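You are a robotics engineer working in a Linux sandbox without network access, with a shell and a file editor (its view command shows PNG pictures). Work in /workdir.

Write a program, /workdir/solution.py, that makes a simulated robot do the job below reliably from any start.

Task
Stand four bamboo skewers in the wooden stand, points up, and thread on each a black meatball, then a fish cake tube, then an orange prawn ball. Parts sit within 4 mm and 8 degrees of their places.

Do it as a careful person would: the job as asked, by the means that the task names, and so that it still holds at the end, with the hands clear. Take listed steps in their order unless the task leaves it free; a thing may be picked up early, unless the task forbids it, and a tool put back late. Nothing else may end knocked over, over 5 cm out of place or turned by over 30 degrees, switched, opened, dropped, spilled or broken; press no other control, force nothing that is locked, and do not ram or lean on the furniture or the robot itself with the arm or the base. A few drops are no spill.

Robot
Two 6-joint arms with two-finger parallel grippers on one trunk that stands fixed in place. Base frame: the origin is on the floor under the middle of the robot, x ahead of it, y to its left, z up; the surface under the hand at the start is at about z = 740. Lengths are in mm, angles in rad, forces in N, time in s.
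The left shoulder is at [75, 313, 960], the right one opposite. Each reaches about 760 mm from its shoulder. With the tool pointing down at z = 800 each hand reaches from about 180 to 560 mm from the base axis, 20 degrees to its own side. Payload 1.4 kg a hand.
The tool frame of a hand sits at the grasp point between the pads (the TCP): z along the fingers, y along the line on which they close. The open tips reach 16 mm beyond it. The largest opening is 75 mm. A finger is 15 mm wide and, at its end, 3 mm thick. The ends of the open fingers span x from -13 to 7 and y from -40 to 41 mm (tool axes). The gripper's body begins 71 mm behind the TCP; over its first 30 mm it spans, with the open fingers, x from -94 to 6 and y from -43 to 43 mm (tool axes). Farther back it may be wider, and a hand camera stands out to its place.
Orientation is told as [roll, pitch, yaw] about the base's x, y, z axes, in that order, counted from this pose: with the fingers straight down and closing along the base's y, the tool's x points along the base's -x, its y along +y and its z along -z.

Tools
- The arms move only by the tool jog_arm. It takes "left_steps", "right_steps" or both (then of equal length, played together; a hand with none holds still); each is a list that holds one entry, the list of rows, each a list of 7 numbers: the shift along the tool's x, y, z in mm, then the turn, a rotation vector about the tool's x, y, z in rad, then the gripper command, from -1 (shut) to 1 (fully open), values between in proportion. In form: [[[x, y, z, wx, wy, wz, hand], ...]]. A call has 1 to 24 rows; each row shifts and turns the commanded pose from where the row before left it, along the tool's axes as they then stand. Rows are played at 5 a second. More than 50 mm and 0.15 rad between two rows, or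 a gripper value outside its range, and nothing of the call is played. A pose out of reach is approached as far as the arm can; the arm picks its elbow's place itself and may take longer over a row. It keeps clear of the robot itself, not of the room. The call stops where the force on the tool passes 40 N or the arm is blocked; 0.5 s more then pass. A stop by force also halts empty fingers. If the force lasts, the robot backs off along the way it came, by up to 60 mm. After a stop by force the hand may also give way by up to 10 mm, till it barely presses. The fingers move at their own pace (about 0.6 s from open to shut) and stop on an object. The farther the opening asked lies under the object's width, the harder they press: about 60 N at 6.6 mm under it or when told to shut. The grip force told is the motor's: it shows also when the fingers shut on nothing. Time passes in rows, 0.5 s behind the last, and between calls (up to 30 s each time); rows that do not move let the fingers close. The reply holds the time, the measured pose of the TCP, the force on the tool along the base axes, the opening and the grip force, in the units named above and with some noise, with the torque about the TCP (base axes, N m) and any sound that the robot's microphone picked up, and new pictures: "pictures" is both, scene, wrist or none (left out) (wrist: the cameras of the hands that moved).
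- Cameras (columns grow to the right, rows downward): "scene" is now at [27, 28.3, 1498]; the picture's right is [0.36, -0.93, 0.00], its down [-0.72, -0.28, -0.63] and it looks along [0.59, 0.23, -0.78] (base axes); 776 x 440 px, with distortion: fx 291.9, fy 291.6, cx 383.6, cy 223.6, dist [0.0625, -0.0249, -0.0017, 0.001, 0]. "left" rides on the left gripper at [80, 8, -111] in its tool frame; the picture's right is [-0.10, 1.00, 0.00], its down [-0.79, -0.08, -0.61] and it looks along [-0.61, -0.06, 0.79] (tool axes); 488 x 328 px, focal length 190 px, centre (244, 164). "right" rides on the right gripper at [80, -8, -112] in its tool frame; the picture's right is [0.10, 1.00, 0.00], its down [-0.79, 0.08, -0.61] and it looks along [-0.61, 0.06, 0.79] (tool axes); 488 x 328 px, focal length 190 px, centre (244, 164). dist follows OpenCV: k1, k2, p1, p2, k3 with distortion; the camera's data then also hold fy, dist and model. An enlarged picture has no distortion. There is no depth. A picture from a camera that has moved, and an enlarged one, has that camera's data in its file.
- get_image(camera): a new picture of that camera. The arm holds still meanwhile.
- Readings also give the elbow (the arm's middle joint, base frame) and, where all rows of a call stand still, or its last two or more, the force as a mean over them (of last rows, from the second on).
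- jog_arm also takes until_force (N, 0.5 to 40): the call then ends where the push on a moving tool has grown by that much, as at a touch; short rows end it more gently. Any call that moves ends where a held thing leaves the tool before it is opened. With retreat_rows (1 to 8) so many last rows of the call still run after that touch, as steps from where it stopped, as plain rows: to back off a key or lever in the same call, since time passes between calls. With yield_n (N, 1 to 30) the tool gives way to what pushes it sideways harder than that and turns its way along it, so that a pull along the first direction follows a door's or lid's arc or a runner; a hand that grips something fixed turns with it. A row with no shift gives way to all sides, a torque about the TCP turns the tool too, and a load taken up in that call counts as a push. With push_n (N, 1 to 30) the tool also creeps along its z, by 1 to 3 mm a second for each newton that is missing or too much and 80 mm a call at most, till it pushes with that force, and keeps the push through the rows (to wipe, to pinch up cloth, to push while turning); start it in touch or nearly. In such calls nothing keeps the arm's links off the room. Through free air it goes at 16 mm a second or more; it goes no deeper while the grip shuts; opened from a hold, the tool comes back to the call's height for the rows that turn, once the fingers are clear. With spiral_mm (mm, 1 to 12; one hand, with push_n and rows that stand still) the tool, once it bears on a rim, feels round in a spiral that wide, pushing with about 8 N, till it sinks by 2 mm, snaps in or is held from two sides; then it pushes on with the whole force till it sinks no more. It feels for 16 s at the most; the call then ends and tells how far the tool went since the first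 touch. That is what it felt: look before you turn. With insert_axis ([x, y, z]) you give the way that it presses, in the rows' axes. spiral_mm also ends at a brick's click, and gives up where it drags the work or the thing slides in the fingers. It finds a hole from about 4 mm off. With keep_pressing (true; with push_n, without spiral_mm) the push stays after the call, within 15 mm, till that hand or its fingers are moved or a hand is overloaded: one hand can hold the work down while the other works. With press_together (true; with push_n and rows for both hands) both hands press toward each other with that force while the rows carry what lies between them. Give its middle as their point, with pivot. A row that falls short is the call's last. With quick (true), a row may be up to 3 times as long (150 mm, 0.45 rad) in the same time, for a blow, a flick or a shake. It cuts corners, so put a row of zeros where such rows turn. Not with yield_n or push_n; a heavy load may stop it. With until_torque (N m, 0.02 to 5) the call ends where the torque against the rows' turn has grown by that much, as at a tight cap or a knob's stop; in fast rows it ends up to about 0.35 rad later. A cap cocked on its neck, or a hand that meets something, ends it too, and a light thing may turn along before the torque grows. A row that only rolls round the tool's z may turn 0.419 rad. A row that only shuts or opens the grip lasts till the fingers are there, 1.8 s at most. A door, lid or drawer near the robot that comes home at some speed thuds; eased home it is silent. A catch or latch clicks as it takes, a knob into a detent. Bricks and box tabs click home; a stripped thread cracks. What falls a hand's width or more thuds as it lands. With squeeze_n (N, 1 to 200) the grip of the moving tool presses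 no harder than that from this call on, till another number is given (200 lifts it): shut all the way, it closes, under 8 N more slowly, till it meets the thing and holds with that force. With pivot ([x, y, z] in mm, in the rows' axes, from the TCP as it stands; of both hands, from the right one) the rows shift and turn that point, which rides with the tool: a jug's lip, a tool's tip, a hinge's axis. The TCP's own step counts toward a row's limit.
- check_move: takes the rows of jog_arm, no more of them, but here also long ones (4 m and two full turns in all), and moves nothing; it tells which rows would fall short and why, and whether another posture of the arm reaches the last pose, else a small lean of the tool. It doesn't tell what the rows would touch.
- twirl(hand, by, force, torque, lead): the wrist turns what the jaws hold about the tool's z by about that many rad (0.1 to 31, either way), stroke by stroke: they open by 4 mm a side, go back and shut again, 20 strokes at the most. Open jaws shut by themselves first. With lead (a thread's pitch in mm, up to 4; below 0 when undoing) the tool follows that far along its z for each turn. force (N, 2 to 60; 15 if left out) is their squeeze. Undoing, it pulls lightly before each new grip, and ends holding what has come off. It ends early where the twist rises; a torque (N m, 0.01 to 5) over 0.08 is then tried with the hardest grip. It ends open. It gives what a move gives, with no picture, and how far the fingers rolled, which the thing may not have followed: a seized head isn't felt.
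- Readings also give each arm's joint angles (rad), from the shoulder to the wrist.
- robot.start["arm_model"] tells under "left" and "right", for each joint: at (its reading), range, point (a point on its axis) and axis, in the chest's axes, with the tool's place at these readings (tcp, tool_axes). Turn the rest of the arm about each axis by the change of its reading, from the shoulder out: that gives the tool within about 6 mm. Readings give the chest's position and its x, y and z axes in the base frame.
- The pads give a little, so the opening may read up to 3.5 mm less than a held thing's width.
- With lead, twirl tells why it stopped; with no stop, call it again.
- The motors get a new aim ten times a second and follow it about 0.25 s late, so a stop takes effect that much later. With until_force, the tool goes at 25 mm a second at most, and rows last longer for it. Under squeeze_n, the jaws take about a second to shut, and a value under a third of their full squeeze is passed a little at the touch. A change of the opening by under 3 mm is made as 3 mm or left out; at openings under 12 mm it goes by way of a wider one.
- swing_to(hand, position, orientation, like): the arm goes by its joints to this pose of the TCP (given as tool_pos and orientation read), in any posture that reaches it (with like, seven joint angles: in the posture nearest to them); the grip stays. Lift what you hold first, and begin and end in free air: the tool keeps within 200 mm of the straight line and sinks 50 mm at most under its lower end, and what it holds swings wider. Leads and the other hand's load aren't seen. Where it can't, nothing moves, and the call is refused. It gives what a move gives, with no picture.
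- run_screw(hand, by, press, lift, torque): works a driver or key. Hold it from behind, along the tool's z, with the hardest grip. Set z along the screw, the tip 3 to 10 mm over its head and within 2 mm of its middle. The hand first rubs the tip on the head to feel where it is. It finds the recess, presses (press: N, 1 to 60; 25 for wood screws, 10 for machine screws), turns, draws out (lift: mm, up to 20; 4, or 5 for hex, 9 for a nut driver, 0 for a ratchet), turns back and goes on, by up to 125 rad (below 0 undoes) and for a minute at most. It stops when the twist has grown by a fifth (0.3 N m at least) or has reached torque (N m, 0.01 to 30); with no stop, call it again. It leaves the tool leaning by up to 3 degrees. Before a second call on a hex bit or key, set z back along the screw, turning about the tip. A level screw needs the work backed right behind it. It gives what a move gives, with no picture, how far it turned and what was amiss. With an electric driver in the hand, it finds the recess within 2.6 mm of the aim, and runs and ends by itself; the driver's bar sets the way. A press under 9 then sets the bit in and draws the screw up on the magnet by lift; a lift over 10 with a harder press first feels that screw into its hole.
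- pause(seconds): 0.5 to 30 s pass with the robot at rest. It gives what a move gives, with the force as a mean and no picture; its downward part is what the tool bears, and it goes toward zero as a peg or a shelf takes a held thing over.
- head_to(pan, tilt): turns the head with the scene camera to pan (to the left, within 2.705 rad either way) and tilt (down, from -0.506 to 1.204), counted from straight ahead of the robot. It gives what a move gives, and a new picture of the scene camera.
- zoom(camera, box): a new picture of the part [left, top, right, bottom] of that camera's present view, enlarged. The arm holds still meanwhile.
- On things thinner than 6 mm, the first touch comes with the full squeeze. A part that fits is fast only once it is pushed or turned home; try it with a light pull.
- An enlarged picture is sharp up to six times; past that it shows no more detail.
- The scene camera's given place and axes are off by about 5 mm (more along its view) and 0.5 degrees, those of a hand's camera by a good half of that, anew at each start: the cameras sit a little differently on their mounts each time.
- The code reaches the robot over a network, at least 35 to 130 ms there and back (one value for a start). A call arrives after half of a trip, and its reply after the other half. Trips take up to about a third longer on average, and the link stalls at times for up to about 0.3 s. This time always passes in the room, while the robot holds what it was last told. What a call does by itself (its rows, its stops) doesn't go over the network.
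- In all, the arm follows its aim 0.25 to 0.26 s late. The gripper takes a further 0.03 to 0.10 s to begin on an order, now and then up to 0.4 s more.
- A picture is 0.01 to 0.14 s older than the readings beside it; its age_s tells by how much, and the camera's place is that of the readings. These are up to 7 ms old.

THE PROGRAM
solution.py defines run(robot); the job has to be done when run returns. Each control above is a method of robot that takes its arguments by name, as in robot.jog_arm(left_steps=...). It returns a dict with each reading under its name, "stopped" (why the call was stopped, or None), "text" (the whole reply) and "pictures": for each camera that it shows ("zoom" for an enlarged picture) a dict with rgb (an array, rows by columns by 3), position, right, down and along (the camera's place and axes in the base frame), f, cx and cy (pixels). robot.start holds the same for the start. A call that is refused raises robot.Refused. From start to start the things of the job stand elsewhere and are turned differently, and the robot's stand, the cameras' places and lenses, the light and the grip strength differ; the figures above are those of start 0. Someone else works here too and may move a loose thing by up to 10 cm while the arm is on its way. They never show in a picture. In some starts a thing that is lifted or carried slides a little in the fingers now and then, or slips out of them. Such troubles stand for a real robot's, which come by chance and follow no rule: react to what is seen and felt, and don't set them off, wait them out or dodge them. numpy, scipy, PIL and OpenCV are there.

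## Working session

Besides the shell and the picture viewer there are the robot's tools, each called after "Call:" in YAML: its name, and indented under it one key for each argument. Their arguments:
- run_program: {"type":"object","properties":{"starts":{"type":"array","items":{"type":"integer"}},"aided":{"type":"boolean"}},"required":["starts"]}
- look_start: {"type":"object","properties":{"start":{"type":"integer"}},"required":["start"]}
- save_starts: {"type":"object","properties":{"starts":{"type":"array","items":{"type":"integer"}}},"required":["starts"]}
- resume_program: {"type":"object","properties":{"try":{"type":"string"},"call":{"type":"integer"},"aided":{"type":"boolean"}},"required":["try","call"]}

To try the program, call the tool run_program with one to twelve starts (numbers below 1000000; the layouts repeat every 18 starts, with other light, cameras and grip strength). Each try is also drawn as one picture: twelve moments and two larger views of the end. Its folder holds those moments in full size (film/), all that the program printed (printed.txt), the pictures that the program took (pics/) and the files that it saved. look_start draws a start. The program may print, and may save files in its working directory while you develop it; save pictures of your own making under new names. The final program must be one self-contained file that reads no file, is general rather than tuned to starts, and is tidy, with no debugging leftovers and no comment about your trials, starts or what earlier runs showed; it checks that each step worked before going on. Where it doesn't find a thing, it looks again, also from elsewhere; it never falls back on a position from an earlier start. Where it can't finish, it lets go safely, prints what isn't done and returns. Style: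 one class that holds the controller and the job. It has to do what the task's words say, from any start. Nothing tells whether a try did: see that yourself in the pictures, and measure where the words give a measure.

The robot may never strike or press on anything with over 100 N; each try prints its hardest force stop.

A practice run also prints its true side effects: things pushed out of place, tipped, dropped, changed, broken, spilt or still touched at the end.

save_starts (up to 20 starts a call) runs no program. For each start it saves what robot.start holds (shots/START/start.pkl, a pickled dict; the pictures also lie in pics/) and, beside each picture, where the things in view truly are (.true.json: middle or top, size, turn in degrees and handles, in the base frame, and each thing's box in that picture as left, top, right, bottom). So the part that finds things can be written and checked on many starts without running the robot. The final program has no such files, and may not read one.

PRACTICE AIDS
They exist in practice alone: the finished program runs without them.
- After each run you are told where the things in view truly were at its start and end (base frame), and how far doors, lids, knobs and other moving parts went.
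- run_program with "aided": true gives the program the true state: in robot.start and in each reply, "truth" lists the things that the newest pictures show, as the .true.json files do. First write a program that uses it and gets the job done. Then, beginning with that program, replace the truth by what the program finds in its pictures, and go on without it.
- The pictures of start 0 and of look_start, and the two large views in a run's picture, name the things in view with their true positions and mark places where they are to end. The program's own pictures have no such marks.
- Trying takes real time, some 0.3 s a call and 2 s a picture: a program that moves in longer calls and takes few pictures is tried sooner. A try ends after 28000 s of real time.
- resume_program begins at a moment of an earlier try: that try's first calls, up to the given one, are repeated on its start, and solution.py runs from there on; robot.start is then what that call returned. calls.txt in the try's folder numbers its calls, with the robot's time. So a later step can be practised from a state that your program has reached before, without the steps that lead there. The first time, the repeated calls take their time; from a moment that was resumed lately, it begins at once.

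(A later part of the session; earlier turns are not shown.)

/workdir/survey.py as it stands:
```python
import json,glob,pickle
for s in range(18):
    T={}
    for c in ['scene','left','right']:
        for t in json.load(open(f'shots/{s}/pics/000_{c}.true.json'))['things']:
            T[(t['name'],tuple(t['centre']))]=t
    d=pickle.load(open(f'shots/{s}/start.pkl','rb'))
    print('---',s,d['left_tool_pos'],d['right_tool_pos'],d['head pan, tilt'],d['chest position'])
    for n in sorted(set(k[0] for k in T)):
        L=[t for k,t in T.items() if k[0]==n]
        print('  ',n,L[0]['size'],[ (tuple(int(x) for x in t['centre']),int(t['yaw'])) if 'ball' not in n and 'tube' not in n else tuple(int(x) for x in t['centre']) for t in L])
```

View /tmp/m.png

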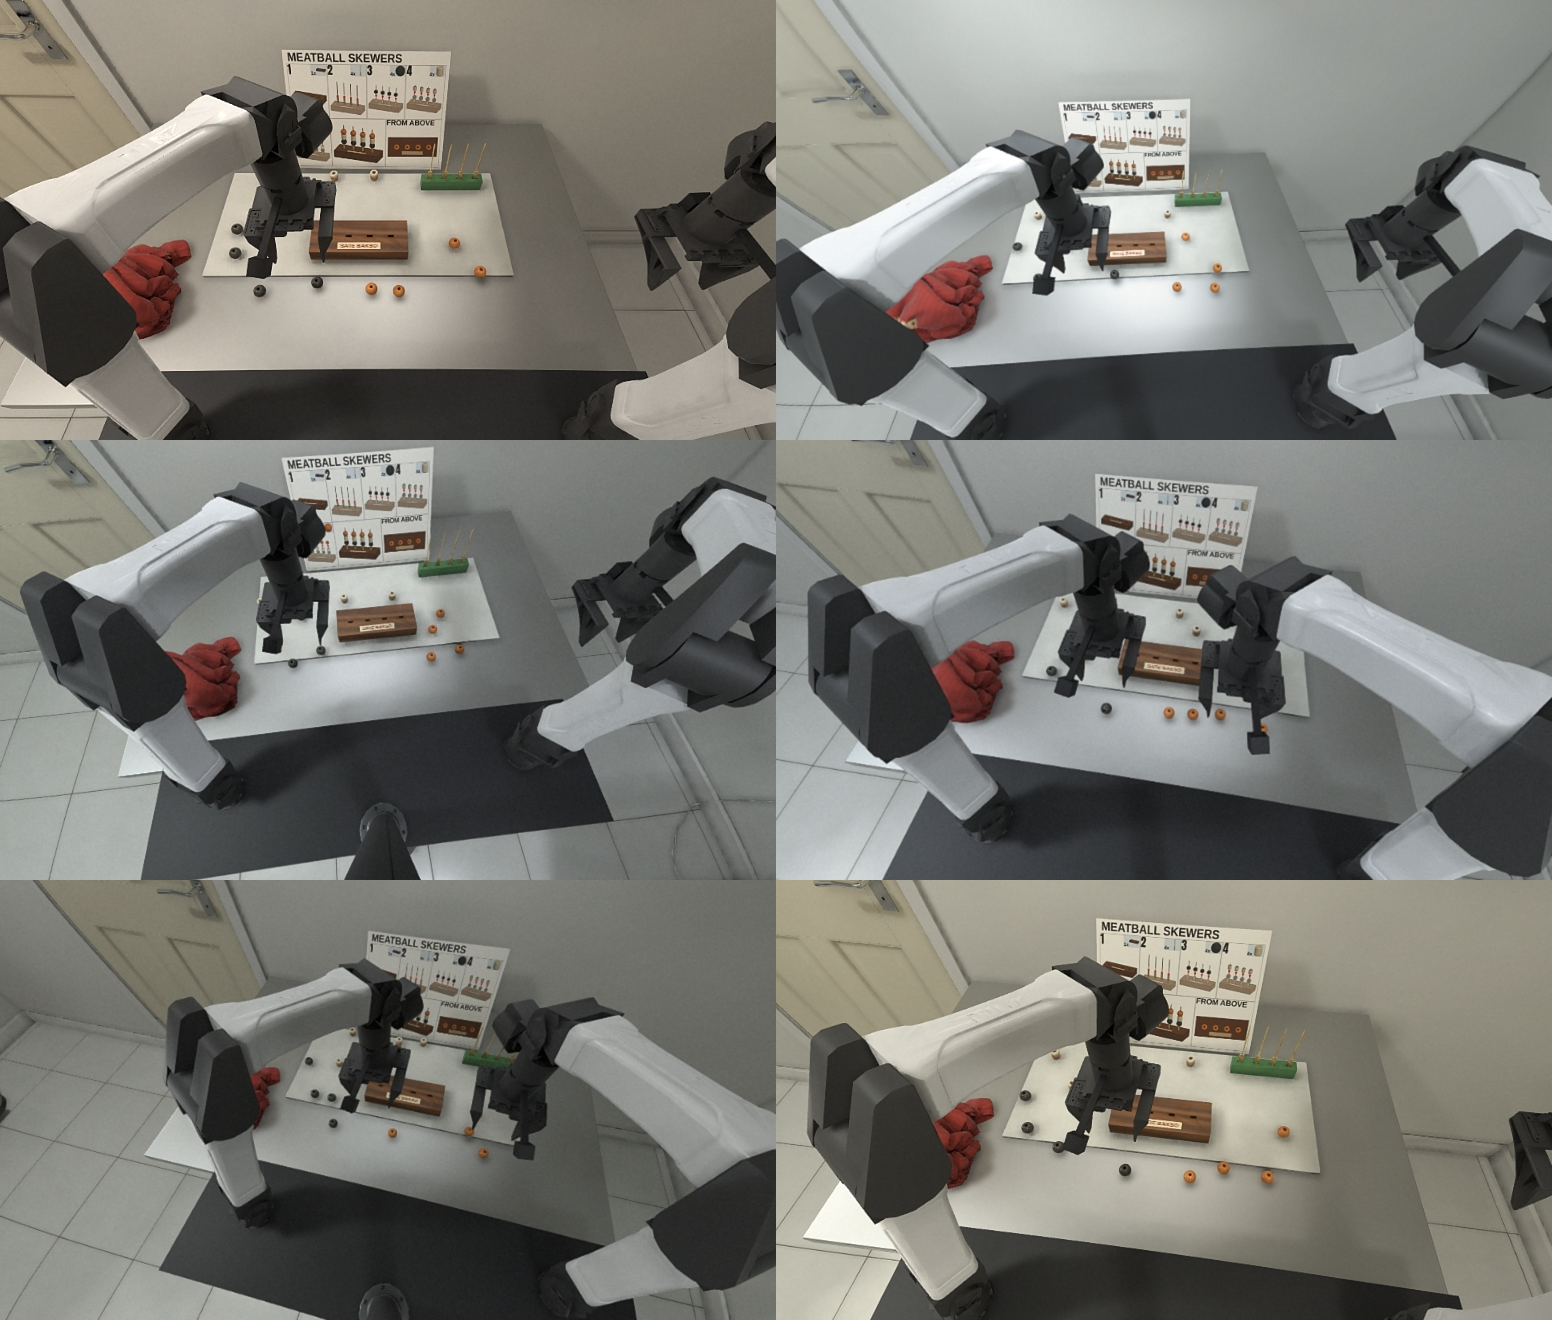

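```bash
cd /workdir; sed -i "s/L\[0\]\['size'\]/L[0].get('size')/; s/int(t\['yaw'\])/t.get('yaw')/; s/for s in range(18)/for s in range(14,18)/" survey.py; python3 survey.py; python3 - <<'E'
import json
for s in range(18):
  for c in ['scene','left','right']:
    for t in json.load(open(f'shots/{s}/pics/000_{c}.true.json'))['things']:
        if 'size' not in t: print(s,c,t)
import pickle
for s in range(18):
    d=pickle.load(open(f'shots/{s}/start.pkl','rb'))
    print(s,[(c,d['pictures'][c]['f'],d['pictures'][c]['rgb'].shape,d['pictures'][c].get('dist')) for c in d['pictures']])
E
```

```text
--- 14 [282.7, 434.1, 978.8] [288.3, -167.7, 1020.5] [0.01, 1.0] [-0.0, 0.1, 960.1]
   bamboo skewer [11.0, 4.0, 148.0] [((662, -220, 834), -90.0), ((662, -260, 834), -90.0)]
   fish cake tube [22.0, 21.0, 26.0] [(633, 127, 763), (563, 211, 763), (567, -98, 763), (699, 230, 763)]
   pierced meatball [27.0, 26.0, 25.0] [(459, 302, 762), (349, 5, 752), (379, 74, 752), (352, 166, 752)]
   pierced prawn ball [27.0, 26.0, 25.0] [(400, -75, 762), (379, -159, 753), (335, -244, 753), (351, -91, 752)]
   red t-shirt None [((343, 452, 784), None)]
   skewer stand [230.0, 90.0, 38.0] [((477, -40, 769), -90.0)]
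--- 15 [288.4, 423.1, 979.5] [314.9, -236.9, 1003.3] [-0.012, 0.998] [-0.1, 0.1, 960.0]
   bamboo skewer [11.0, 4.0, 148.0] [((662, -220, 834), -90.0), ((662, -260, 834), -90.0), ((662, -300, 834), -90.0), ((662, -340, 834), -90.0)]
   fish cake tube [22.0, 21.0, 26.0] [(601, 47, 763), (566, 304, 763), (626, 91, 763), (618, 182, 763)]
   pierced meatball [27.0, 26.0, 25.0] [(505, 170, 762), (340, 292, 753), (373, -1, 752), (520, 124, 762)]
   pierced prawn ball [27.0, 26.0, 25.0] [(338, -60, 752), (425, -222, 762), (480, -204, 762), (533, -322, 762)]
--- 16 [264.5, 64.6, 982.1] [232.3, -495.1, 1005.2] [-0.206, 0.986] [-0.1, -0.1, 960.0]
   bamboo skewer [11.0, 4.0, 148.0] [((662, -220, 834), -90.0), ((662, -260, 834), -90.0), ((662, -300, 834), -90.0), ((662, -340, 834), -90.0)]
   fish cake tube [22.0, 21.0, 26.0] [(555, -177, 763), (555, 297, 763), (613, -50, 763), (695, 222, 763)]
   pierced meatball [27.0, 26.0, 25.0] [(337, 19, 753), (341, 63, 752), (356, 141, 752), (413, 246, 762)]
   pierced prawn ball [27.0, 26.0, 25.0] [(440, -324, 762), (373, -233, 752), (329, -340, 753), (343, -130, 752)]
--- 17 [256.0, 473.6, 1012.8] [271.0, -454.1, 977.3] [0.133, 0.998] [0.1, 0.0, 960.0]
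   bamboo skewer [11.0, 4.0, 148.0] [((662, -120, 834), -90.0), ((662, -160, 834), -90.0), ((662, -200, 834), -90.0), ((662, -240, 834), -90.0)]
   fish cake tube [22.0, 21.0, 26.0] [(641, -7, 763), (550, 286, 763), (582, 174, 763), (689, 372, 763)]
   pierced meatball [27.0, 26.0, 25.0] [(355, 296, 752), (350, 112, 752), (490, 334, 762), (402, 244, 762)]
   pierced prawn ball [27.0, 26.0, 25.0] [(366, -96, 753), (349, -225, 752), (343, -112, 752), (328, -51, 753)]
14 scene {'name': 'red t-shirt', 'centre': [343.0, 452.0, 784.0], 'corners': [[267.0, 515.0, 801.0], [271.0, 361.0, 743.0], [490.0, 387.0, 747.0], [443.0, 536.0, 742.0]], 'top_z': 884.0, 'own_corners': [[351.0, 358.0, 743.0], [324.0, 462.0, 742.0], [471.0, 371.0, 752.0], [283.0, 383.0, 741.0]], 'lies_open': 0.12, 'neck': [375.0, 562.0, 745.0], 'box': [121, 226, 247, 320]}
14 left {'name': 'red t-shirt', 'centre': [343.0, 452.0, 784.0], 'corners': [[267.0, 515.0, 801.0], [271.0, 361.0, 743.0], [490.0, 387.0, 747.0], [443.0, 536.0, 742.0]], 'top_z': 884.0, 'own_corners': [[351.0, 358.0, 743.0], [324.0, 462.0, 742.0], [471.0, 371.0, 752.0], [283.0, 383.0, 741.0]], 'lies_open': 0.12, 'neck': [375.0, 562.0, 745.0], 'box': [186, 42, 329, 171]}
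14 right {'name': 'red t-shirt', 'centre': [343.0, 452.0, 784.0], 'corners': [[267.0, 515.0, 801.0], [271.0, 361.0, 743.0], [490.0, 387.0, 747.0], [443.0, 536.0, 742.0]], 'top_z': 884.0, 'own_corners': [[351.0, 358.0, 743.0], [324.0, 462.0, 742.0], [471.0, 371.0, 752.0], [283.0, 383.0, 741.0]], 'lies_open': 0.12, 'neck': [375.0, 562.0, 745.0], 'box': [432, 87, 488, 169]}
0 [('scene', 291.9, (440, 776, 3), array([ 0.0625, -0.0249, -0.0017,  0.001 ,  0.    ])), ('right', 189.7, (328, 488, 3), None), ('left', 189.7, (328, 488, 3), None)]
1 [('scene', 334.6, (440, 776, 3), array([ 0.0625, -0.0249, -0.0017,  0.001 ,  0.    ])), ('right', 189.7, (328, 488, 3), None), ('left', 189.7, (328, 488, 3), None)]
2 [('scene', 356.4, (440, 776, 3), array([ 0.0625, -0.0249, -0.0017,  0.001 ,  0.    ])), ('right', 189.7, (328, 488, 3), None), ('left', 189.7, (328, 488, 3), None)]
3 [('scene', 274.9, (440, 776, 3), array([ 0.0625, -0.0249, -0.0017,  0.001 ,  0.    ])), ('right', 189.7, (328, 488, 3), None), ('left', 189.7, (328, 488, 3), None)]
4 [('scene', 280.5, (440, 776, 3), array([ 0.0625, -0.0249, -0.0017,  0.001 ,  0.    ])), ('right', 189.7, (328, 488, 3), None), ('left', 189.7, (328, 488, 3), None)]
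5 [('scene', 331.1, (440, 776, 3), array([ 0.0625, -0.0249, -0.0017,  0.001 ,  0.    ])), ('right', 189.7, (328, 488, 3), None), ('left', 189.7, (328, 488, 3), None)]
6 [('scene', 279.3, (440, 776, 3), array([ 0.0625, -0.0249, -0.0017,  0.001 ,  0.    ])), ('right', 189.7, (328, 488, 3), None), ('left', 189.7, (328, 488, 3), None)]
7 [('scene', 364.2, (440, 776, 3), array([ 0.0625, -0.0249, -0.0017,  0.001 ,  0.    ])), ('right', 189.7, (328, 488, 3), None), ('left', 189.7, (328, 488, 3), None)]
8 [('scene', 275.4, (440, 776, 3), array([ 0.0625, -0.0249, -0.0017,  0.001 ,  0.    ])), ('right', 189.7, (328, 488, 3), None), ('left', 189.7, (328, 488, 3), None)]
9 [('scene', 342.4, (440, 776, 3), array([ 0.0625, -0.0249, -0.0017,  0.001 ,  0.    ])), ('right', 189.7, (328, 488, 3), None), ('left', 189.7, (328, 488, 3), None)]
10 [('scene', 276.5, (440, 776, 3), array([ 0.0625, -0.0249, -0.0017,  0.001 ,  0.    ])), ('right', 189.7, (328, 488, 3), None), ('left', 189.7, (328, 488, 3), None)]
11 [('scene', 356.1, (440, 776, 3), array([ 0.0625, -0.0249, -0.0017,  0.001 ,  0.    ])), ('right', 189.7, (328, 488, 3), None), ('left', 189.7, (328, 488, 3), None)]
12 [('scene', 316.1, (440, 776, 3), array([ 0.0625, -0.0249, -0.0017,  0.001 ,  0.    ])), ('right', 189.7, (328, 488, 3), None), ('left', 189.7, (328, 488, 3), None)]
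13 [('scene', 282.9, (440, 776, 3), array([ 0.0625, -0.0249, -0.0017,  0.001 ,  0.    ])), ('right', 189.7, (328, 488, 3), None), ('left', 189.7, (328, 488, 3), None)]
14 [('scene', 333.5, (440, 776, 3), array([ 0.0625, -0.0249, -0.0017,  0.001 ,  0.    ])), ('right', 189.7, (328, 488, 3), None), ('left', 189.7, (328, 488, 3), None)]
15 [('scene', 308.7, (440, 776, 3), array([ 0.0625, -0.0249, -0.0017,  0.001 ,  0.    ])), ('right', 189.7, (328, 488, 3), None), ('left', 189.7, (328, 488, 3), None)]
16 [('scene', 281.2, (440, 776, 3), array([ 0.0625, -0.0249, -0.0017,  0.001 ,  0.    ])), ('right', 189.7, (328, 488, 3), None), ('left', 189.7, (328, 488, 3), None)]
17 [('scene', 300.1, (440, 776, 3), array([ 0.0625, -0.0249, -0.0017,  0.001 ,  0.    ])), ('right', 189.7, (328, 488, 3), None), ('left', 189.7, (328, 488, 3), None)]
```

```bash
cd /workdir; mkdir -p dev; cat > dev/base.py <<'E'
import numpy as np, cv2, pickle
from scipy.spatial.transform import Rotation as Rot
R0 = np.diag([-1.0, 1.0, -1.0])
def rpy2R(o): return Rot.from_euler('xyz', o).as_matrix() @ R0
def R2rpy(R): return Rot.from_matrix(R @ R0.T).as_euler('xyz')
class Arm:
    def __init__(s, robot):
        s.r = robot; s.last = robot.start
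        s.cmd = {h: s.pose(h) for h in ('left','right')}
        s.grip = {'left':1.0,'right':1.0}
        s.log=[]
    def pose(s,h):
        return np.array(s.last[h+'_tool_pos'],float), rpy2R(s.last[h+'_orientation'])
    def rows(s,h,p,R,step=40,rstep=0.12,n=None,grip=None,frm=None):
        p0,Ra = frm or s.cmd[h]
        rv = Rot.from_matrix(Ra.T@R).as_rotvec()
        n = n or max(1,int(np.ceil(max(np.linalg.norm(p-p0)/step,np.linalg.norm(rv)/rstep))))
        out=[];Rc=Ra
        g = s.grip[h] if grip is None else grip
        for i in range(n):
            d=Rc.T@(p-p0)/n
            out.append([*map(float,d),*map(float,rv/n),g]); Rc=Rc@Rot.from_rotvec(rv/n).as_matrix()
        return out
    def move(s,h,p,o=None,grip=None,step=40,hold=0,**kw):
        p=np.array(p,float); R=s.cmd[h][1] if o is None else rpy2R(o)
        if grip is not None: s.grip[h]=grip
        rows=s.rows(h,p,R,step=step)+[[0,0,0,0,0,0,s.grip[h]]]*hold
        for i in range(0,len(rows),24):
            s.last=s.r.jog_arm(**{h+'_steps':[rows[i:i+24]]},**kw)
        s.cmd[h]=(p,R)
        s.show(h)
        return s.last
    def show(s,h):
        L=s.last
        print('t',L['clock'],h,'cmd',np.round(s.cmd[h][0],1),np.round(R2rpy(s.cmd[h][1]),3),'got',L[h+'_tool_pos'],L[h+'_orientation'],'F',L[h+'_wrist_force'],'w',L[h+'_gripper_width'],L[h+'_finger_force'],'stop',L['stopped'])
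E
cat dev/base.py > solution.py; cat >> solution.py <<'E'
def run(robot):
    a=Arm(robot)
    a.move('left',[250,450,1000],[0,0,0])
    print(a.last['text'])
    r=robot.head_to(pan=0.0,tilt=0.95)
    print(r['text'])
    def proj(c,P):
        d=np.array(P)-np.array(c['position']); z=d@np.array(c['along'])
        return c['cx']+c['f']*(d@np.array(c['right']))/z, c['cy']+c['f']*(d@np.array(c['down']))/z
    c=r['pictures']['scene']
    for P,w in [((477,60,788),70),((662,-180,830),65),((780,60,900),110),((365,30,752),65)]:
        u,v=proj(c,P)
        z=robot.zoom(camera='scene',box=[int(u-w),int(v-w*0.75),int(u+w),int(v+w*0.75)])
        print(z['text'],{k:(v if k!='rgb' else v.shape) for k,v in z['pictures']['zoom'].items()})
    a.move('right',[400,-250,1000],[0,0,0])
    a.move('right',[560,-180,960],[0,0,0],pictures='wrist')
    z=robot.zoom(camera='right',box=[144,60,344,220])
    a.move('right',[420,-100,960],[0,0,0])
    a.move('right',[477,35,850],[0,0,0],pictures='wrist')
    z=robot.zoom(camera='right',box=[144,60,344,220])
    print(z['text'],{k:(v if k!='rgb' else v.shape) for k,v in z['pictures']['zoom'].items()})
    a.move('right',[400,30,900],[0,0,0])
    a.move('right',[365,30,800],[0,0,0],pictures='wrist')
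    z=robot.zoom(camera='right',box=[194,80,294,180])
E
```

```text
(no output)
```

Call:
run_program:
  starts: [1]
  aided: true

```text
start 1: the program ran to its end; ended at 12 s after 15 calls; force stops 0; side effects: none; picture: runs/003_start1/film.png
truly, at the start (base frame, mm): bamboo skewer middle [662.0, -120.0, 834.0], turned -90.0 degrees; pierced meatball middle [348.0, 182.0, 752.0], turned -48.0 degrees; fish cake tube middle [654.0, 257.0, 763.0], turned -133.0 degrees; pierced prawn ball middle [365.0, 30.0, 752.0], turned 15.0 degrees; bamboo skewer middle [662.0, -160.0, 834.0], turned -90.0 degrees; pierced prawn ball middle [460.0, -120.0, 762.0], turned 24.0 degrees; bamboo skewer middle [662.0, -200.0, 834.0], turned -90.0 degrees; pierced meatball middle [426.0, 220.0, 762.0], turned -73.0 degrees; fish cake tube middle [569.0, 2.0, 763.0], turned -171.0 degrees; pierced prawn ball middle [393.0, -113.0, 762.0], turned -76.0 degrees; bamboo skewer middle [662.0, -240.0, 834.0], turned -90.0 degrees; pierced meatball middle [449.0, 400.0, 762.0], turned 172.0 degrees; fish cake tube middle [592.0, 384.0, 763.0], turned -6.0 degrees; pierced prawn ball middle [354.0, -202.0, 752.0], turned 120.0 degrees; skewer stand middle [477.0, 60.0, 769.0], turned -90.0 degrees; white work board middle [552.0, 60.0, 763.0], turned -90.0 degrees
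truly, at the end (base frame, mm): bamboo skewer middle [662.0, -120.0, 834.0], turned -90.0 degrees; pierced meatball middle [348.0, 182.0, 752.0], turned -48.0 degrees; fish cake tube middle [654.0, 257.0, 763.0], turned -133.0 degrees; pierced prawn ball middle [365.0, 30.0, 752.0], turned 15.0 degrees; bamboo skewer middle [662.0, -160.0, 834.0], turned -90.0 degrees; pierced meatball middle [471.0, 327.0, 762.0], turned -94.0 degrees; fish cake tube middle [550.0, 329.0, 763.0], turned 179.0 degrees; pierced prawn ball middle [460.0, -120.0, 762.0], turned 24.0 degrees; bamboo skewer middle [662.0, -200.0, 834.0], turned -90.0 degrees; pierced meatball middle [426.0, 220.0, 762.0], turned -73.0 degrees; fish cake tube middle [569.0, 2.0, 763.0], turned -171.0 degrees; pierced prawn ball middle [393.0, -113.0, 762.0], turned -76.0 degrees; bamboo skewer middle [662.0, -240.0, 834.0], turned -90.0 degrees; pierced meatball middle [449.0, 400.0, 762.0], turned 172.0 degrees; fish cake tube middle [592.0, 384.0, 763.0], turned -6.0 degrees; pierced prawn ball middle [354.0, -202.0, 752.0], turned 120.0 degrees
, [0.0, 1.0, 0.0], [0.0, 0.0, 1.0]]
head pan, tilt: [0.0, 0.949]
4.22 times; it has an f, cx and cy of its own {'position': array([2.8800e+01, 1.0000e-01, 1.4935e+03]), 'right': array([ 6.e-04, -1.e+00,  0.e+00]), 'down': array([-8.126e-01, -5.000e-04, -5.828e-01]), 'along': array([ 5.828e-01,  3.000e-04, -8.126e-01]), 'f': 1411.0, 'cx': 491.0, 'cy': 145.7, 'age_s': 0.107, 'rgb': (443, 776, 3)}
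4.53 times; it has an f, cx and cy of its own {'position': array([2.8800e+01, 1.0000e-01, 1.4935e+03]), 'right': array([ 5.e-04, -1.e+00,  0.e+00]), 'down': array([-8.126e-01, -4.000e-04, -5.828e-01]), 'along': array([ 5.828e-01,  3.000e-04, -8.126e-01]), 'f': 1516.7, 'cx': 90.1, 'cy': 435.6, 'age_s': 0.096, 'rgb': (443, 776, 3)}
2.73 times; it has an f, cx and cy of its own {'position': array([2.8800e+01, 1.0000e-01, 1.4935e+03]), 'right': array([ 5.e-04, -1.e+00,  0.e+00]), 'down': array([-8.126e-01, -4.000e-04, -5.828e-01]), 'along': array([ 5.828e-01,  3.000e-04, -8.126e-01]), 'f': 913.0, 'cx': 448.7, 'cy': 481.7, 'age_s': 0.096, 'rgb': (443, 776, 3)}
4.59 times; it has an f, cx and cy of its own {'position': array([2.8800e+01, 1.0000e-01, 1.4935e+03]), 'right': array([ 5.e-04, -1.e+00,  0.e+00]), 'down': array([-8.126e-01, -4.000e-04, -5.828e-01]), 'along': array([ 5.828e-01,  3.000e-04, -8.126e-01]), 'f': 1534.2, 'cx': 445.5, 'cy': -79.9, 'age_s': 0.11, 'rgb': (443, 776, 3)}
t 5.7 right cmd [ 400. -250. 1000.] [0. 0. 0.] got [397.4, -249.4, 1000.7] [0.002, -0.009, 0.005] F [-9.5, -1.2, -5.9] w 75.0 0.1 stop None
t 6.5 right cmd [ 560. -180.  960.] [0. 0. 0.] got [421.3, -242.2, 994.7] [0.002, -0.009, 0.003] F [-10.2, -2.4, -5.1] w 75.0 0.1 stop None
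t 8.2 right cmd [ 420. -100.  960.] [0. 0. 0.] got [286.3, -158.8, 995.1] [0.002, 0.01, 0.003] F [5.8, 1.3, 2.7] w 75.0 0.1 stop None
t 9.8 right cmd [477.  35. 850.] [0. 0. 0.] got [337.8, -26.2, 885.9] [0.0, 0.009, 0.003] F [-7.1, -6.5, -2.0] w 75.0 0.0 stop None
2.05 times; it has an f, cx and cy of its own {'position': array([259.6, -34. , 997.4]), 'right': array([-0.1005,  0.9949,  0.0013]), 'down': array([0.791 , 0.0791, 0.6066]), 'along': array([ 0.6035,  0.062 , -0.795 ]), 'f': 388.9, 'cx': 244.0, 'cy': 213.2, 'age_s': 0.123, 'rgb': (328, 488, 3)}
t 11.1 right cmd [400.  30. 900.] [0. 0. 0.] got [267.3, -26.4, 929.7] [0.007, 0.002, 0.003] F [4.7, 2.8, 1.3] w 75.0 0.0 stop None
t 12.3 right cmd [365.  30. 800.] [0. 0. 0.] got [233.1, -28.2, 836.3] [0.01, -0.002, 0.002] F [1.5, 1.1, 3.1] w 75.0 0.1 stop None
```

```bash
cd /workdir; cat runs/003_start1/printed.txt | cut -c1-300 | head -60; cat runs/003_start1/calls.txt | cut -c1-250; ls runs/003_start1 runs/003_start1/pics
```

```text
t 2.2 left cmd [ 250.  450. 1000.] [0. 0. 0.] got [244.7, 449.3, 997.5] [0.01, 0.0, 0.0] F [-0.5, -0.3, -0.5] w 75.0 0.1 stop None
clock: 2.2
left_tool_pos: [244.7, 449.3, 997.5]
left_orientation: [0.01, 0.0, 0.0]
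left_wrist_force: [-0.5, -0.3, -0.5]
left_wrist_torque: [0.06, -0.03, 0.01]
left_gripper_width: 75.0
left_finger_force: 0.1
left_joint angles: [-0.572, 0.0, 0.0, 1.758, 1.379, 1.58, -0.572]
left_elbow: [76.9, 310.8, 1224.1]
right_tool_pos: [266.9, -459.7, 978.5]
right_orientation: [-0.012, 0.004, -0.005]
right_wrist_force: [0.2, 0.8, 0.0]
right_wrist_torque: [0.05, 0.01, 0.03]
right_gripper_width: 75.0
right_finger_force: 0.0
right_joint angles: [-0.56, 0.094, 0.0, 1.735, 1.311, 1.585, -0.555]
right_elbow: [98.2, -324.0, 1223.0]
left joints allow a turn about the tool's z of: [1.396, -2.793]
chest position: [-0.1, 0.1, 959.9]
chest axes: [[1.0, 0.0, 0.0], [0.0, 1.0, 0.0], [0.0, 0.0, 1.0]]
head pan, tilt: [0.148, 1.005]
clock: 3.4
left_tool_pos: [244.2, 450.0, 997.6]
left_orientation: [0.011, 0.0, 0.004]
left_wrist_force: [-1.8, -1.9, -1.6]
left_wrist_torque: [0.1, 0.01, 0.05]
left_gripper_width: 75.0
left_finger_force: 0.0
left_joint angles: [-0.576, 0.0, 0.0, 1.758, 1.379, 1.58, -0.572]
left_elbow: [76.9, 310.8, 1224.1]
right_tool_pos: [266.8, -459.9, 978.5]
right_orientation: [-0.014, 0.004, -0.006]
right_wrist_force: [0.0, 0.4, 0.0]
right_wrist_torque: [0.0, 0.0, 0.01]
right_gripper_width: 75.0
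right_finger_force: 0.1
right_joint angles: [-0.56, 0.094, 0.0, 1.735, 1.311, 1.585, -0.555]
right_elbow: [98.2, -324.0, 1223.0]
chest position: [-0.1, 0.1, 959.9]
chest axes: [[1.0, 0.0, 0.0], [0.0, 1.0, 0.0], [0.0, 0.0, 1.0]]
head pan, tilt: [0.0, 0.949]
4.22 times; it has an f, cx and cy of its own {'position': array([2.8800e+01, 1.0000e-01, 1.4935e+03]), 'right': array([ 6.e-04, -1.e+00,  0.e+00]), 'down': array([-8.126e-01, -5.000e-04, -5.828e-01]), 'along': array([ 5.828e-01,  3.000e-04, -8.126e-01]), 'f': 1411.0, 'cx': 491.0, 'cy': 145.7, 'age_
4.53 times; it has an f, cx and cy of its own {'position': array([2.8800e+01, 1.0000e-01, 1.4935e+03]), 'right': array([ 5.e-04, -1.e+00,  0.e+00]), 'down': array([-8.126e-01, -4.000e-04, -5.828e-01]), 'along': array([ 5.828e-01,  3.000e-04, -8.126e-01]), 'f': 1516.7, 'cx': 90.1, 'cy': 435.6, 'age_s
2.73 times; it has an f, cx and cy of its own {'position': array([2.8800e+01, 1.0000e-01, 1.4935e+03]), 'right': array([ 5.e-04, -1.e+00,  0.e+00]), 'down': array([-8.126e-01, -4.000e-04, -5.828e-01]), 'along': array([ 5.828e-01,  3.000e-04, -8.126e-01]), 'f': 913.0, 'cx': 448.7, 'cy': 481.7, 'age_s
4.59 times; it has an f, cx and cy of its own {'position': array([2.8800e+01, 1.0000e-01, 1.4935e+03]), 'right': array([ 5.e-04, -1.e+00,  0.e+00]), 'down': array([-8.126e-01, -4.000e-04, -5.828e-01]), 'along': array([ 5.828e-01,  3.000e-04, -8.126e-01]), 'f': 1534.2, 'cx': 445.5, 'cy': -79.9, 'age_
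t 5.7 right cmd [ 400. -250. 1000.] [0. 0. 0.] got [397.4, -249.4, 1000.7] [0.002, -0.009, 0.005] F [-9.5, -1.2, -5.9] w 75.0 0.1 stop None
t 6.5 right cmd [ 560. -180.  960.] [0. 0. 0.] got [421.3, -242.2, 994.7] [0.002, -0.009, 0.003] F [-10.2, -2.4, -5.1] w 75.0 0.1 stop None
t 8.2 right cmd [ 420. -100.  960.] [0. 0. 0.] got [286.3, -158.8, 995.1] [0.002, 0.01, 0.003] F [5.8, 1.3, 2.7] w 75.0 0.1 stop None
t 9.8 right cmd [477.  35. 850.] [0. 0. 0.] got [337.8, -26.2, 885.9] [0.0, 0.009, 0.003] F [-7.1, -6.5, -2.0] w 75.0 0.0 stop None
2.05 times; it has an f, cx and cy of its own {'position': array([259.6, -34. , 997.4]), 'right': array([-0.1005,  0.9949,  0.0013]), 'down': array([0.791 , 0.0791, 0.6066]), 'along': array([ 0.6035,  0.062 , -0.795 ]), 'f': 388.9, 'cx': 244.0, 'cy': 213.2, 'age_s': 0.123, 'rgb': (328, 488, 3)}
t 11.1 right cmd [400.  30. 900.] [0. 0. 0.] got [267.3, -26.4, 929.7] [0.007, 0.002, 0.003] F [4.7, 2.8, 1.3] w 75.0 0.0 stop None
t 12.3 right cmd [365.  30. 800.] [0. 0. 0.] got [233.1, -28.2, 836.3] [0.01, -0.002, 0.002] F [1.5, 1.1, 3.1] w 75.0 0.1 stop None
1 2.2 s jog_arm
2 3.4 s head_to
3 3.5 s zoom
4 3.6 s zoom
5 3.7 s zoom
6 3.7 s zoom
7 5.7 s jog_arm
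8 6.5 s jog_arm
9 6.6 s zoom
10 8.2 s jog_arm
11 9.8 s jog_arm
12 9.9 s zoom
13 11.1 s jog_arm
14 12.3 s jog_arm
15 12.4 s zoom
runs/003_start1:
calls.txt
film
film.png
pics
printed.txt
solution.py

runs/003_start1/pics:
000_left.json
000_left.png
000_right.json
000_right.png
000_scene.json
000_scene.png
002_scene.json
002_scene.png
003_zoom.json
003_zoom.png
004_zoom.json
004_zoom.png
005_zoom.json
005_zoom.png
006_zoom.json
006_zoom.png
008_right.json
008_right.png
009_zoom.json
009_zoom.png
011_right.json
011_right.png
013_zoom.json
013_zoom.png
015_right.json
015_right.png
016_zoom.json
016_zoom.png
```

```bash
cd /workdir; cat > dev/mont.py <<'E'
import sys
from PIL import Image, ImageDraw
def mont(files,cols,out='/tmp/m.png',scale=1.0):
    ims=[Image.open(f).convert('RGB') for f in files]
    ims=[i.resize((int(i.width*scale),int(i.height*scale)),Image.LANCZOS) for i in ims]
    w=max(i.width for i in ims);h=max(i.height for i in ims)
    W=Image.new('RGB',(w*cols,h*((len(ims)+cols-1)//cols)))
    d=ImageDraw.Draw(W)
    for k,i in enumerate(ims):
        W.paste(i,((k%cols)*w,(k//cols)*h)); d.text(((k%cols)*w+3,(k//cols)*h+3),files[k].split('/')[-1],fill=(255,255,0))
    W.save(out)
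if __name__=='__main__':
    mont(sys.argv[3:],int(sys.argv[1]),scale=float(sys.argv[2]))
E
cd runs/003_start1/pics; python3 /workdir/dev/mont.py 2 1 003_zoom.png 004_zoom.png 005_zoom.png 006_zoom.png 015_right.png 011_right.png
```

```text
(no output)
```

View /tmp/m.png

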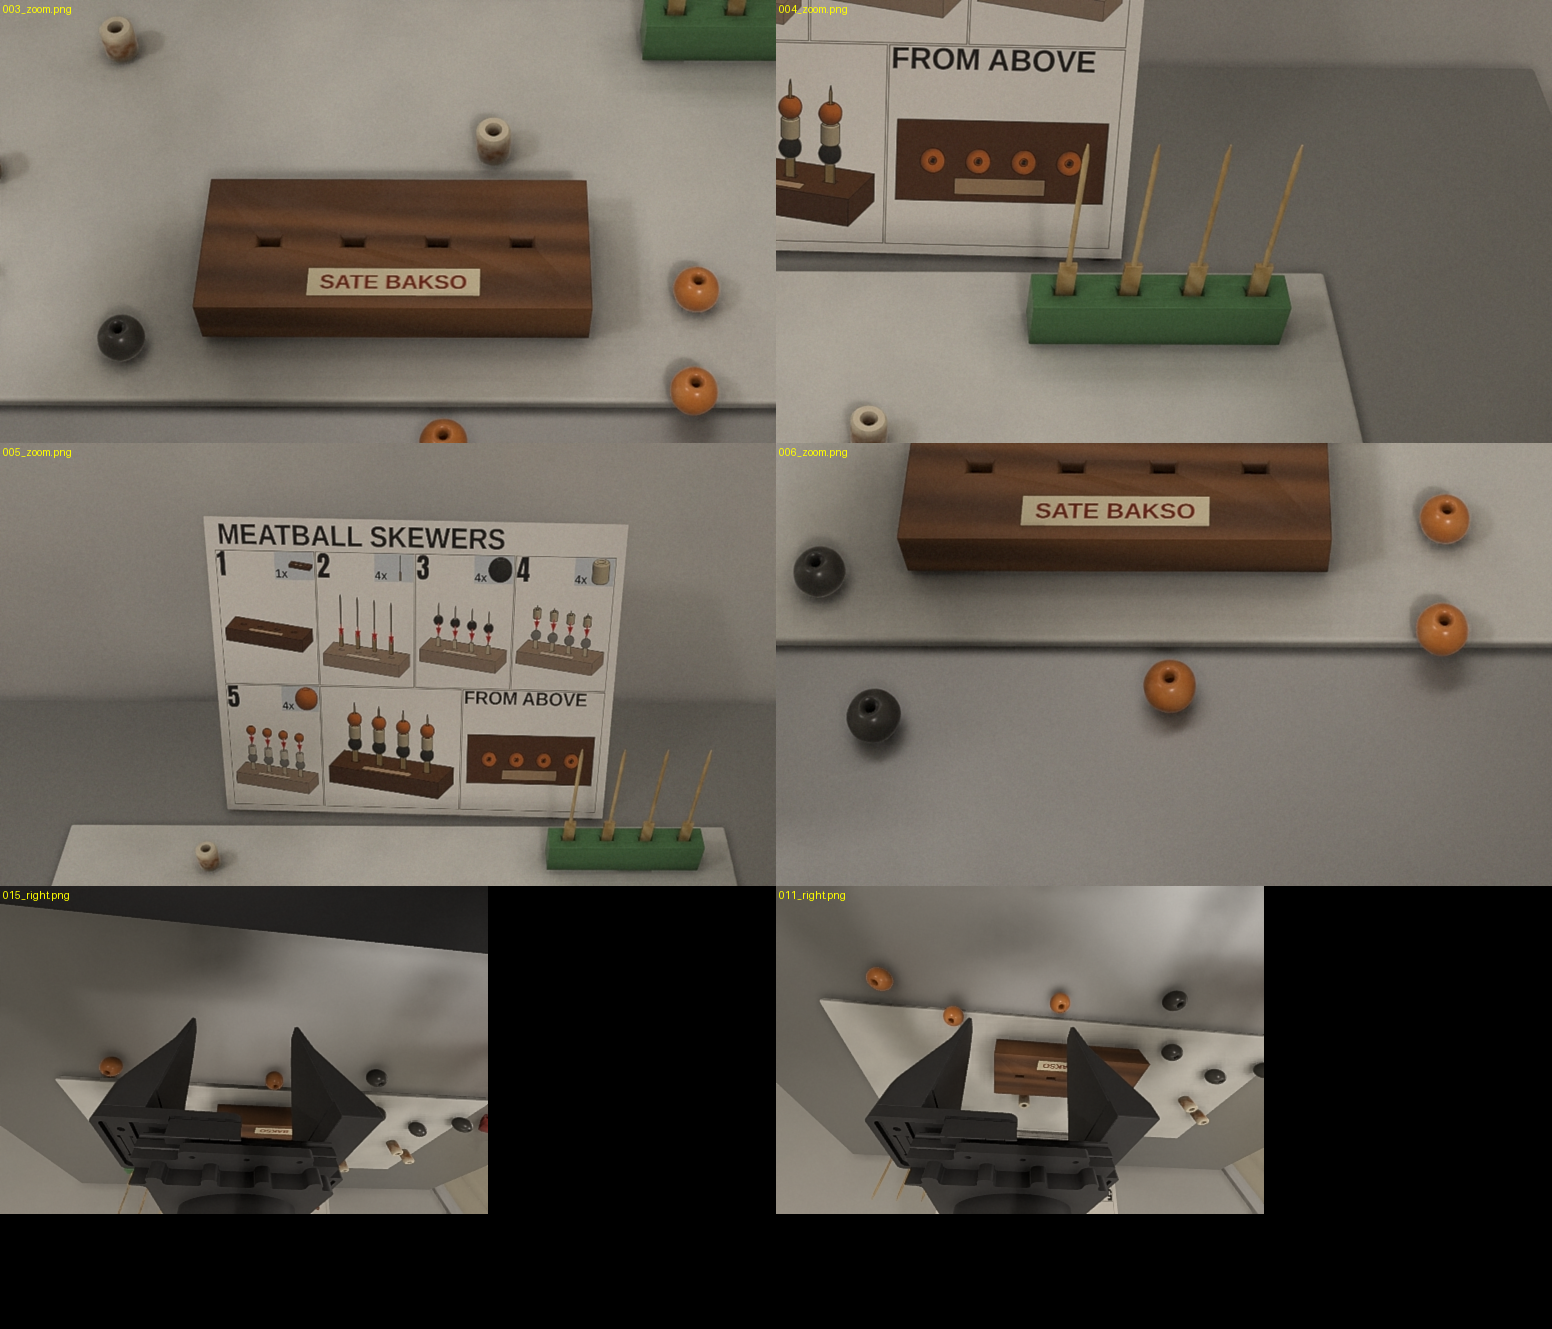

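```bash
cd /workdir; cat > dev/kin.py <<'E'
import numpy as np
from scipy.spatial.transform import Rotation as Rot
R0 = np.diag([-1.0, 1.0, -1.0])
def rpy2R(o): return Rot.from_euler('xyz', o).as_matrix() @ R0
def rod(v):
    import cv2
    return cv2.Rodrigues(np.asarray(v,float))[0]
J=[0,1,3,4,5,6]
class Kin:
    def __init__(s,start,h):
        m=start['arm_model'][h]
        C=np.array(start['chest axes']).T; c=np.array(start['chest position'])
        s.at=np.array(m['at'])[J]; s.rng=np.array(m['range'])[J]
        s.pt=np.array(m['point'])[J]@C.T+c; s.ax=np.array(m['axis'])[J]@C.T
        s.ax/=np.linalg.norm(s.ax,axis=1)[:,None]
        s.tcp=C@np.array(m['tcp'])+c; s.R=Rot.from_matrix(C@np.array(m['tool_axes']).T).as_matrix()
    def fk(s,q,full=False):
        R=np.eye(3);t=np.zeros(3);P=[];A=[]
        for i in range(6):
            P.append(R@s.pt[i]+t);A.append(R@s.ax[i])
            Ri=rod(s.ax[i]*(q[i]-s.at[i]))
            t=R@(s.pt[i]-Ri@s.pt[i])+t;R=R@Ri
        p=R@s.tcp+t
        if full: return p,R@s.R,np.array(P),np.array(A)
        return p,R@s.R
    def jac(s,q):
        p,R,P,A=s.fk(q,True)
        return np.vstack([np.cross(A,p-P).T,A.T])
    def ik(s,p,R,q=None,it=60):
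        q=s.at.copy() if q is None else q.copy()
        W=np.array([1,1,1,200,200,200.])
        for _ in range(it):
            pc,Rc,P,A=s.fk(q,True)
            e=np.r_[p-pc,Rot.from_matrix(R@Rc.T).as_rotvec()]*W
            if np.linalg.norm(e)<0.01: break
            Jm=np.vstack([np.cross(A,pc-P).T,A.T])*W[:,None]
            d=np.linalg.solve(Jm.T@Jm+25*np.eye(6),Jm.T@e)
            d*=min(1,0.3/np.abs(d).max())
            q=q+d
        return q,np.linalg.norm(e),np.minimum(q-s.rng[:,0],s.rng[:,1]-q)
E
cat > /tmp/ws.py <<'E'
import sys; sys.path.insert(0,'/workdir/dev')
from kin import *
import pickle
np.set_printoptions(precision=2,suppress=True,linewidth=200)
d=pickle.load(open('/workdir/shots/1/start.pkl','rb'))
K=Kin(d,'right')
q=np.array([0,0,np.pi/2,0,np.pi/2,0]); print(K.fk(q,True))
for z in [755,830,860,930,960]:
  print('z',z)
  for pitch in [15,0,-10,-20,-30,-40,-50]:
    ok=[]
    for r in range(100,800,10):
        R=rpy2R([0,np.radians(pitch),0])
        q,e,m=K.ik(np.array([60+r,-300,z]),R,q=np.array([0,0.6,1.3,0.8,1.57,0]))
        if e<0.1 and m.min()>0.05: ok.append(r)
    print('  pitch',pitch,(min(ok),max(ok)) if ok else None)
E
python3 /tmp/ws.py
```

```text
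(array([ 565.17, -299.83, 1239.8 ]), array([[-0., -0.,  1.],
       [-0.,  1.,  0.],
       [-1., -0., -0.]]), array([[  59.9 , -299.9 ,  919.  ],
       [  79.85, -299.88,  959.9 ],
       [  79.89, -299.85, 1223.95],
       [ 324.89, -299.86, 1283.86],
       [ 398.83, -299.88, 1323.42],
       [ 434.19, -299.85, 1283.88]]), array([[ 0.,  0.,  1.],
       [-0.,  1.,  0.],
       [-0.,  1., -0.],
       [-0.,  1., -0.],
       [-0., -0., -1.],
       [ 1.,  0., -0.]]))
z 755
  pitch 15 (100, 420)
  pitch 0 (100, 490)
  pitch -10 (110, 530)
  pitch -20 (160, 570)
  pitch -30 (200, 610)
  pitch -40 (240, 650)
  pitch -50 (280, 690)
z 830
  pitch 15 (100, 400)
  pitch 0 (100, 470)
  pitch -10 (100, 520)
  pitch -20 (100, 560)
  pitch -30 (100, 600)
  pitch -40 (200, 650)
  pitch -50 (260, 680)
z 860
  pitch 15 (100, 380)
  pitch 0 (100, 460)
  pitch -10 (100, 510)
  pitch -20 (100, 550)
  pitch -30 (100, 600)
  pitch -40 (120, 640)
  pitch -50 (220, 680)
z 930
  pitch 15 (100, 310)
  pitch 0 (100, 420)
  pitch -10 (100, 480)
  pitch -20 (100, 530)
  pitch -30 (100, 570)
  pitch -40 (100, 620)
  pitch -50 (130, 660)
z 960
  pitch 15 (100, 250)
  pitch 0 (100, 390)
  pitch -10 (100, 460)
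  pitch -20 (100, 510)
  pitch -30 (100, 560)
  pitch -40 (100, 610)
  pitch -50 (110, 650)
```

View /workdir/runs/003_start1/film.png

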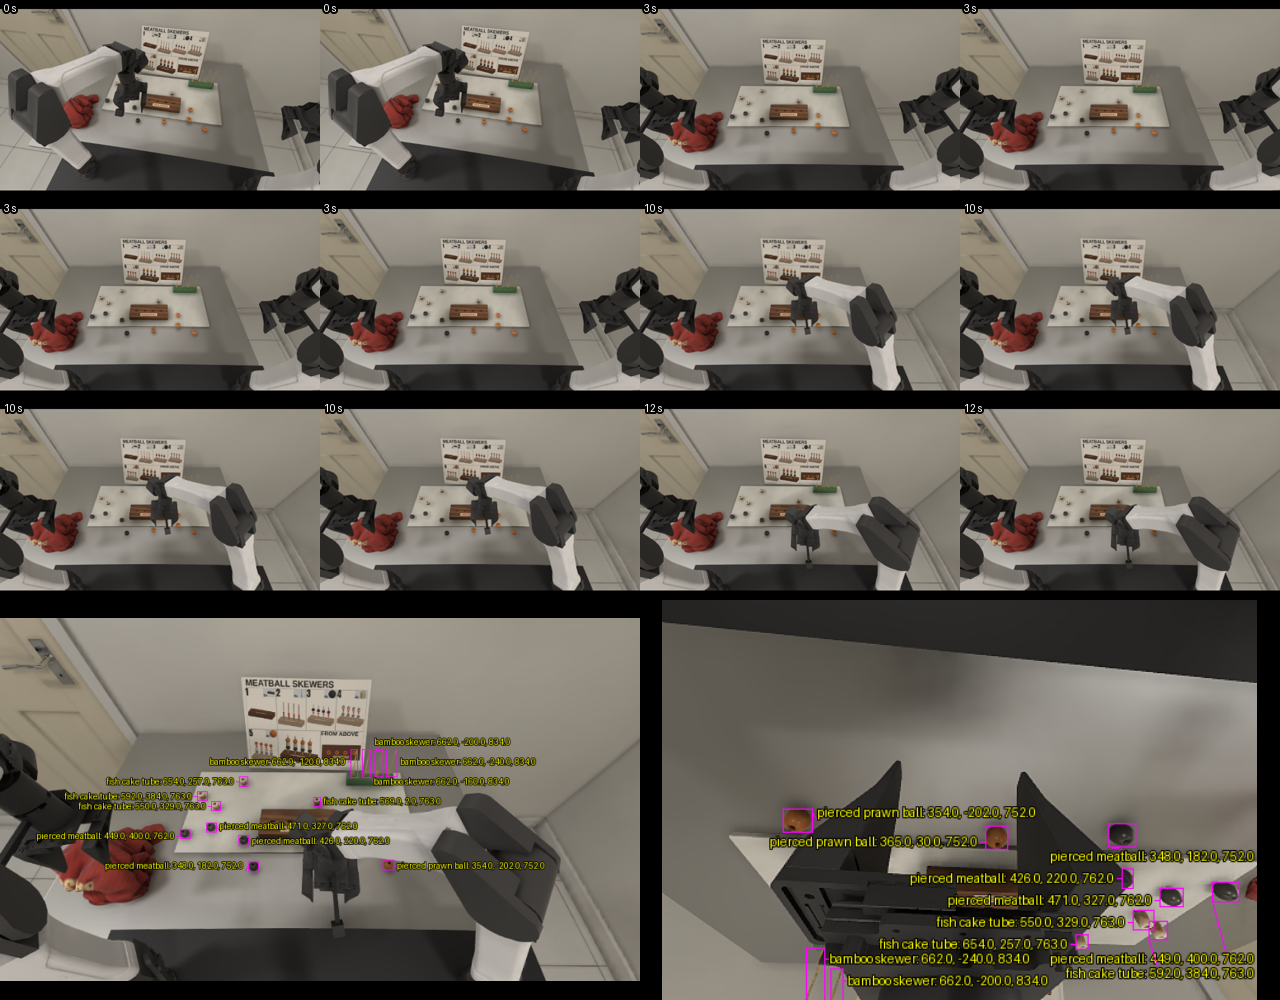

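```bash
cd /workdir; cat >> dev/base.py <<'E'
def proj(c,P):
    d=np.array(P)-np.array(c['position']); z=d@np.array(c['along'])
    return c['cx']+c['f']*(d@np.array(c['right']))/z, c['cy']+c['f']*(d@np.array(c['down']))/z
def zoomat(robot,cam,c,P,w,asp=None):
    u,v=proj(c,P); H,W=c['rgb'].shape[:2]; h=w*H/W
    u=min(max(u,w),W-w); v=min(max(v,h),H-h)
    return robot.zoom(camera=cam,box=[float(u-w),float(v-h),float(u+w),float(v+h)])
E
cat dev/base.py > solution.py; cat >> solution.py <<'E'
def run(robot):
    a=Arm(robot)
    a.move('left',[250,450,1000],[0,0,0])
    r=robot.head_to(pan=0.0,tilt=0.95)
    c=r['pictures']['scene']
    zoomat(robot,'scene',c,(487,35,788),30)
    zoomat(robot,'scene',c,(662,-140,800),30)
    a.move('left',[400,150,1000],[0,-0.6,-0.4])
    a.move('left',[400,40,1000],[0,-1.4,-1.2])
    zoomat(robot,'scene',c,(360,140,1000),130)
    a.move('left',[400,40,1000],[0,-1.0,-0.6],grip=-0.5)
    a.move('left',[400,100,900],[0,0,0])
    a.move('right',[380,-100,880],[0,-1.0,1.3],pictures='both')
    c2=a.last['pictures']['right']
    zoomat(robot,'right',c2,(380,100,950),120)
    a.move('right',[380,-60,1000],[0,-1.2,1.4],pictures='both')
    c2=a.last['pictures']['right']
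    zoomat(robot,'right',c2,(380,100,950),120)
    r=robot.get_image(camera='left')
    zoomat(robot,'left',r['pictures']['left'],a.last['left_tool_pos'],60)
E
```

```text
(no output)
```

Call:
run_program:
  starts: [1]

```text
start 1: the program ran to its end; ended at 18 s after 15 calls; force stops 0; side effects: none; picture: runs/004_start1/film.png
truly, at the start (base frame, mm): bamboo skewer middle [662.0, -120.0, 834.0], turned -90.0 degrees; pierced meatball middle [348.0, 182.0, 752.0], turned -48.0 degrees; fish cake tube middle [654.0, 257.0, 763.0], turned -133.0 degrees; pierced prawn ball middle [365.0, 30.0, 752.0], turned 15.0 degrees; bamboo skewer middle [662.0, -160.0, 834.0], turned -90.0 degrees; pierced prawn ball middle [460.0, -120.0, 762.0], turned 24.0 degrees; bamboo skewer middle [662.0, -200.0, 834.0], turned -90.0 degrees; pierced meatball middle [426.0, 220.0, 762.0], turned -73.0 degrees; fish cake tube middle [569.0, 2.0, 763.0], turned -171.0 degrees; pierced prawn ball middle [393.0, -113.0, 762.0], turned -76.0 degrees; bamboo skewer middle [662.0, -240.0, 834.0], turned -90.0 degrees; pierced meatball middle [449.0, 400.0, 762.0], turned 172.0 degrees; fish cake tube middle [592.0, 384.0, 763.0], turned -6.0 degrees; pierced prawn ball middle [354.0, -202.0, 752.0], turned 120.0 degrees; skewer stand middle [477.0, 60.0, 769.0], turned -90.0 degrees; white work board middle [552.0, 60.0, 763.0], turned -90.0 degrees
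truly, at the end (base frame, mm): bamboo skewer middle [662.0, -120.0, 834.0], turned -90.0 degrees; pierced meatball middle [348.0, 182.0, 752.0], turned -48.0 degrees; fish cake tube middle [654.0, 257.0, 763.0], turned -133.0 degrees; pierced prawn ball middle [365.0, 30.0, 752.0], turned 15.0 degrees; bamboo skewer middle [662.0, -160.0, 834.0], turned -90.0 degrees; pierced meatball middle [471.0, 327.0, 762.0], turned -94.0 degrees; fish cake tube middle [550.0, 329.0, 763.0], turned 179.0 degrees; pierced prawn ball middle [460.0, -120.0, 762.0], turned 24.0 degrees; bamboo skewer middle [662.0, -200.0, 834.0], turned -90.0 degrees; pierced meatball middle [426.0, 220.0, 762.0], turned -73.0 degrees; fish cake tube middle [569.0, 2.0, 763.0], turned -171.0 degrees; pierced prawn ball middle [393.0, -113.0, 762.0], turned -76.0 degrees; bamboo skewer middle [662.0, -240.0, 834.0], turned -90.0 degrees; pierced meatball middle [449.0, 400.0, 762.0], turned 172.0 degrees; fish cake tube middle [592.0, 384.0, 763.0], turned -6.0 degrees; pierced prawn ball middle [354.0, -202.0, 752.0], turned 120.0 degrees
t 2.2 left cmd [ 250.  450. 1000.] [0. 0. 0.] got [244.7, 449.3, 997.5] [0.01, 0.0, 0.0] F [-0.5, -0.3, -0.5] w 75.0 0.1 stop None
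t 6.0 left cmd [ 400.  150. 1000.] [ 0.  -0.6 -0.4] got [392.8, 155.0, 998.0] [-0.005, -0.583, -0.401] F [-4.3, 2.2, -3.1] w 75.0 0.1 stop None
t 8.6 left cmd [ 400.   40. 1000.] [-0.  -1.4 -1.2] got [400.0, 39.5, 1003.6] [0.045, -1.402, -1.243] F [-1.1, -0.3, 3.1] w 75.0 0.0 stop None
t 10.4 left cmd [ 400.   40. 1000.] [ 0.  -1.  -0.6] got [400.3, 42.8, 1002.7] [0.002, -1.016, -0.607] F [-2.6, 3.8, -1.4] w 18.6 0.2 stop None
t 13.0 left cmd [400. 100. 900.] [0. 0. 0.] got [397.6, 99.4, 902.1] [0.002, -0.011, -0.011] F [-10.1, 4.7, -2.2] w 18.6 0.0 stop None
t 16.4 right cmd [ 380. -100.  880.] [-0.  -1.   1.3] got [384.8, -102.0, 882.9] [-0.002, -0.999, 1.281] F [2.1, -1.3, 3.0] w 75.0 0.1 stop None
t 17.9 right cmd [ 380.  -60. 1000.] [ 0.  -1.2  1.4] got [384.4, -61.5, 991.4] [0.009, -1.183, 1.382] F [-0.5, -0.4, -4.9] w 75.0 0.0 stop None
```

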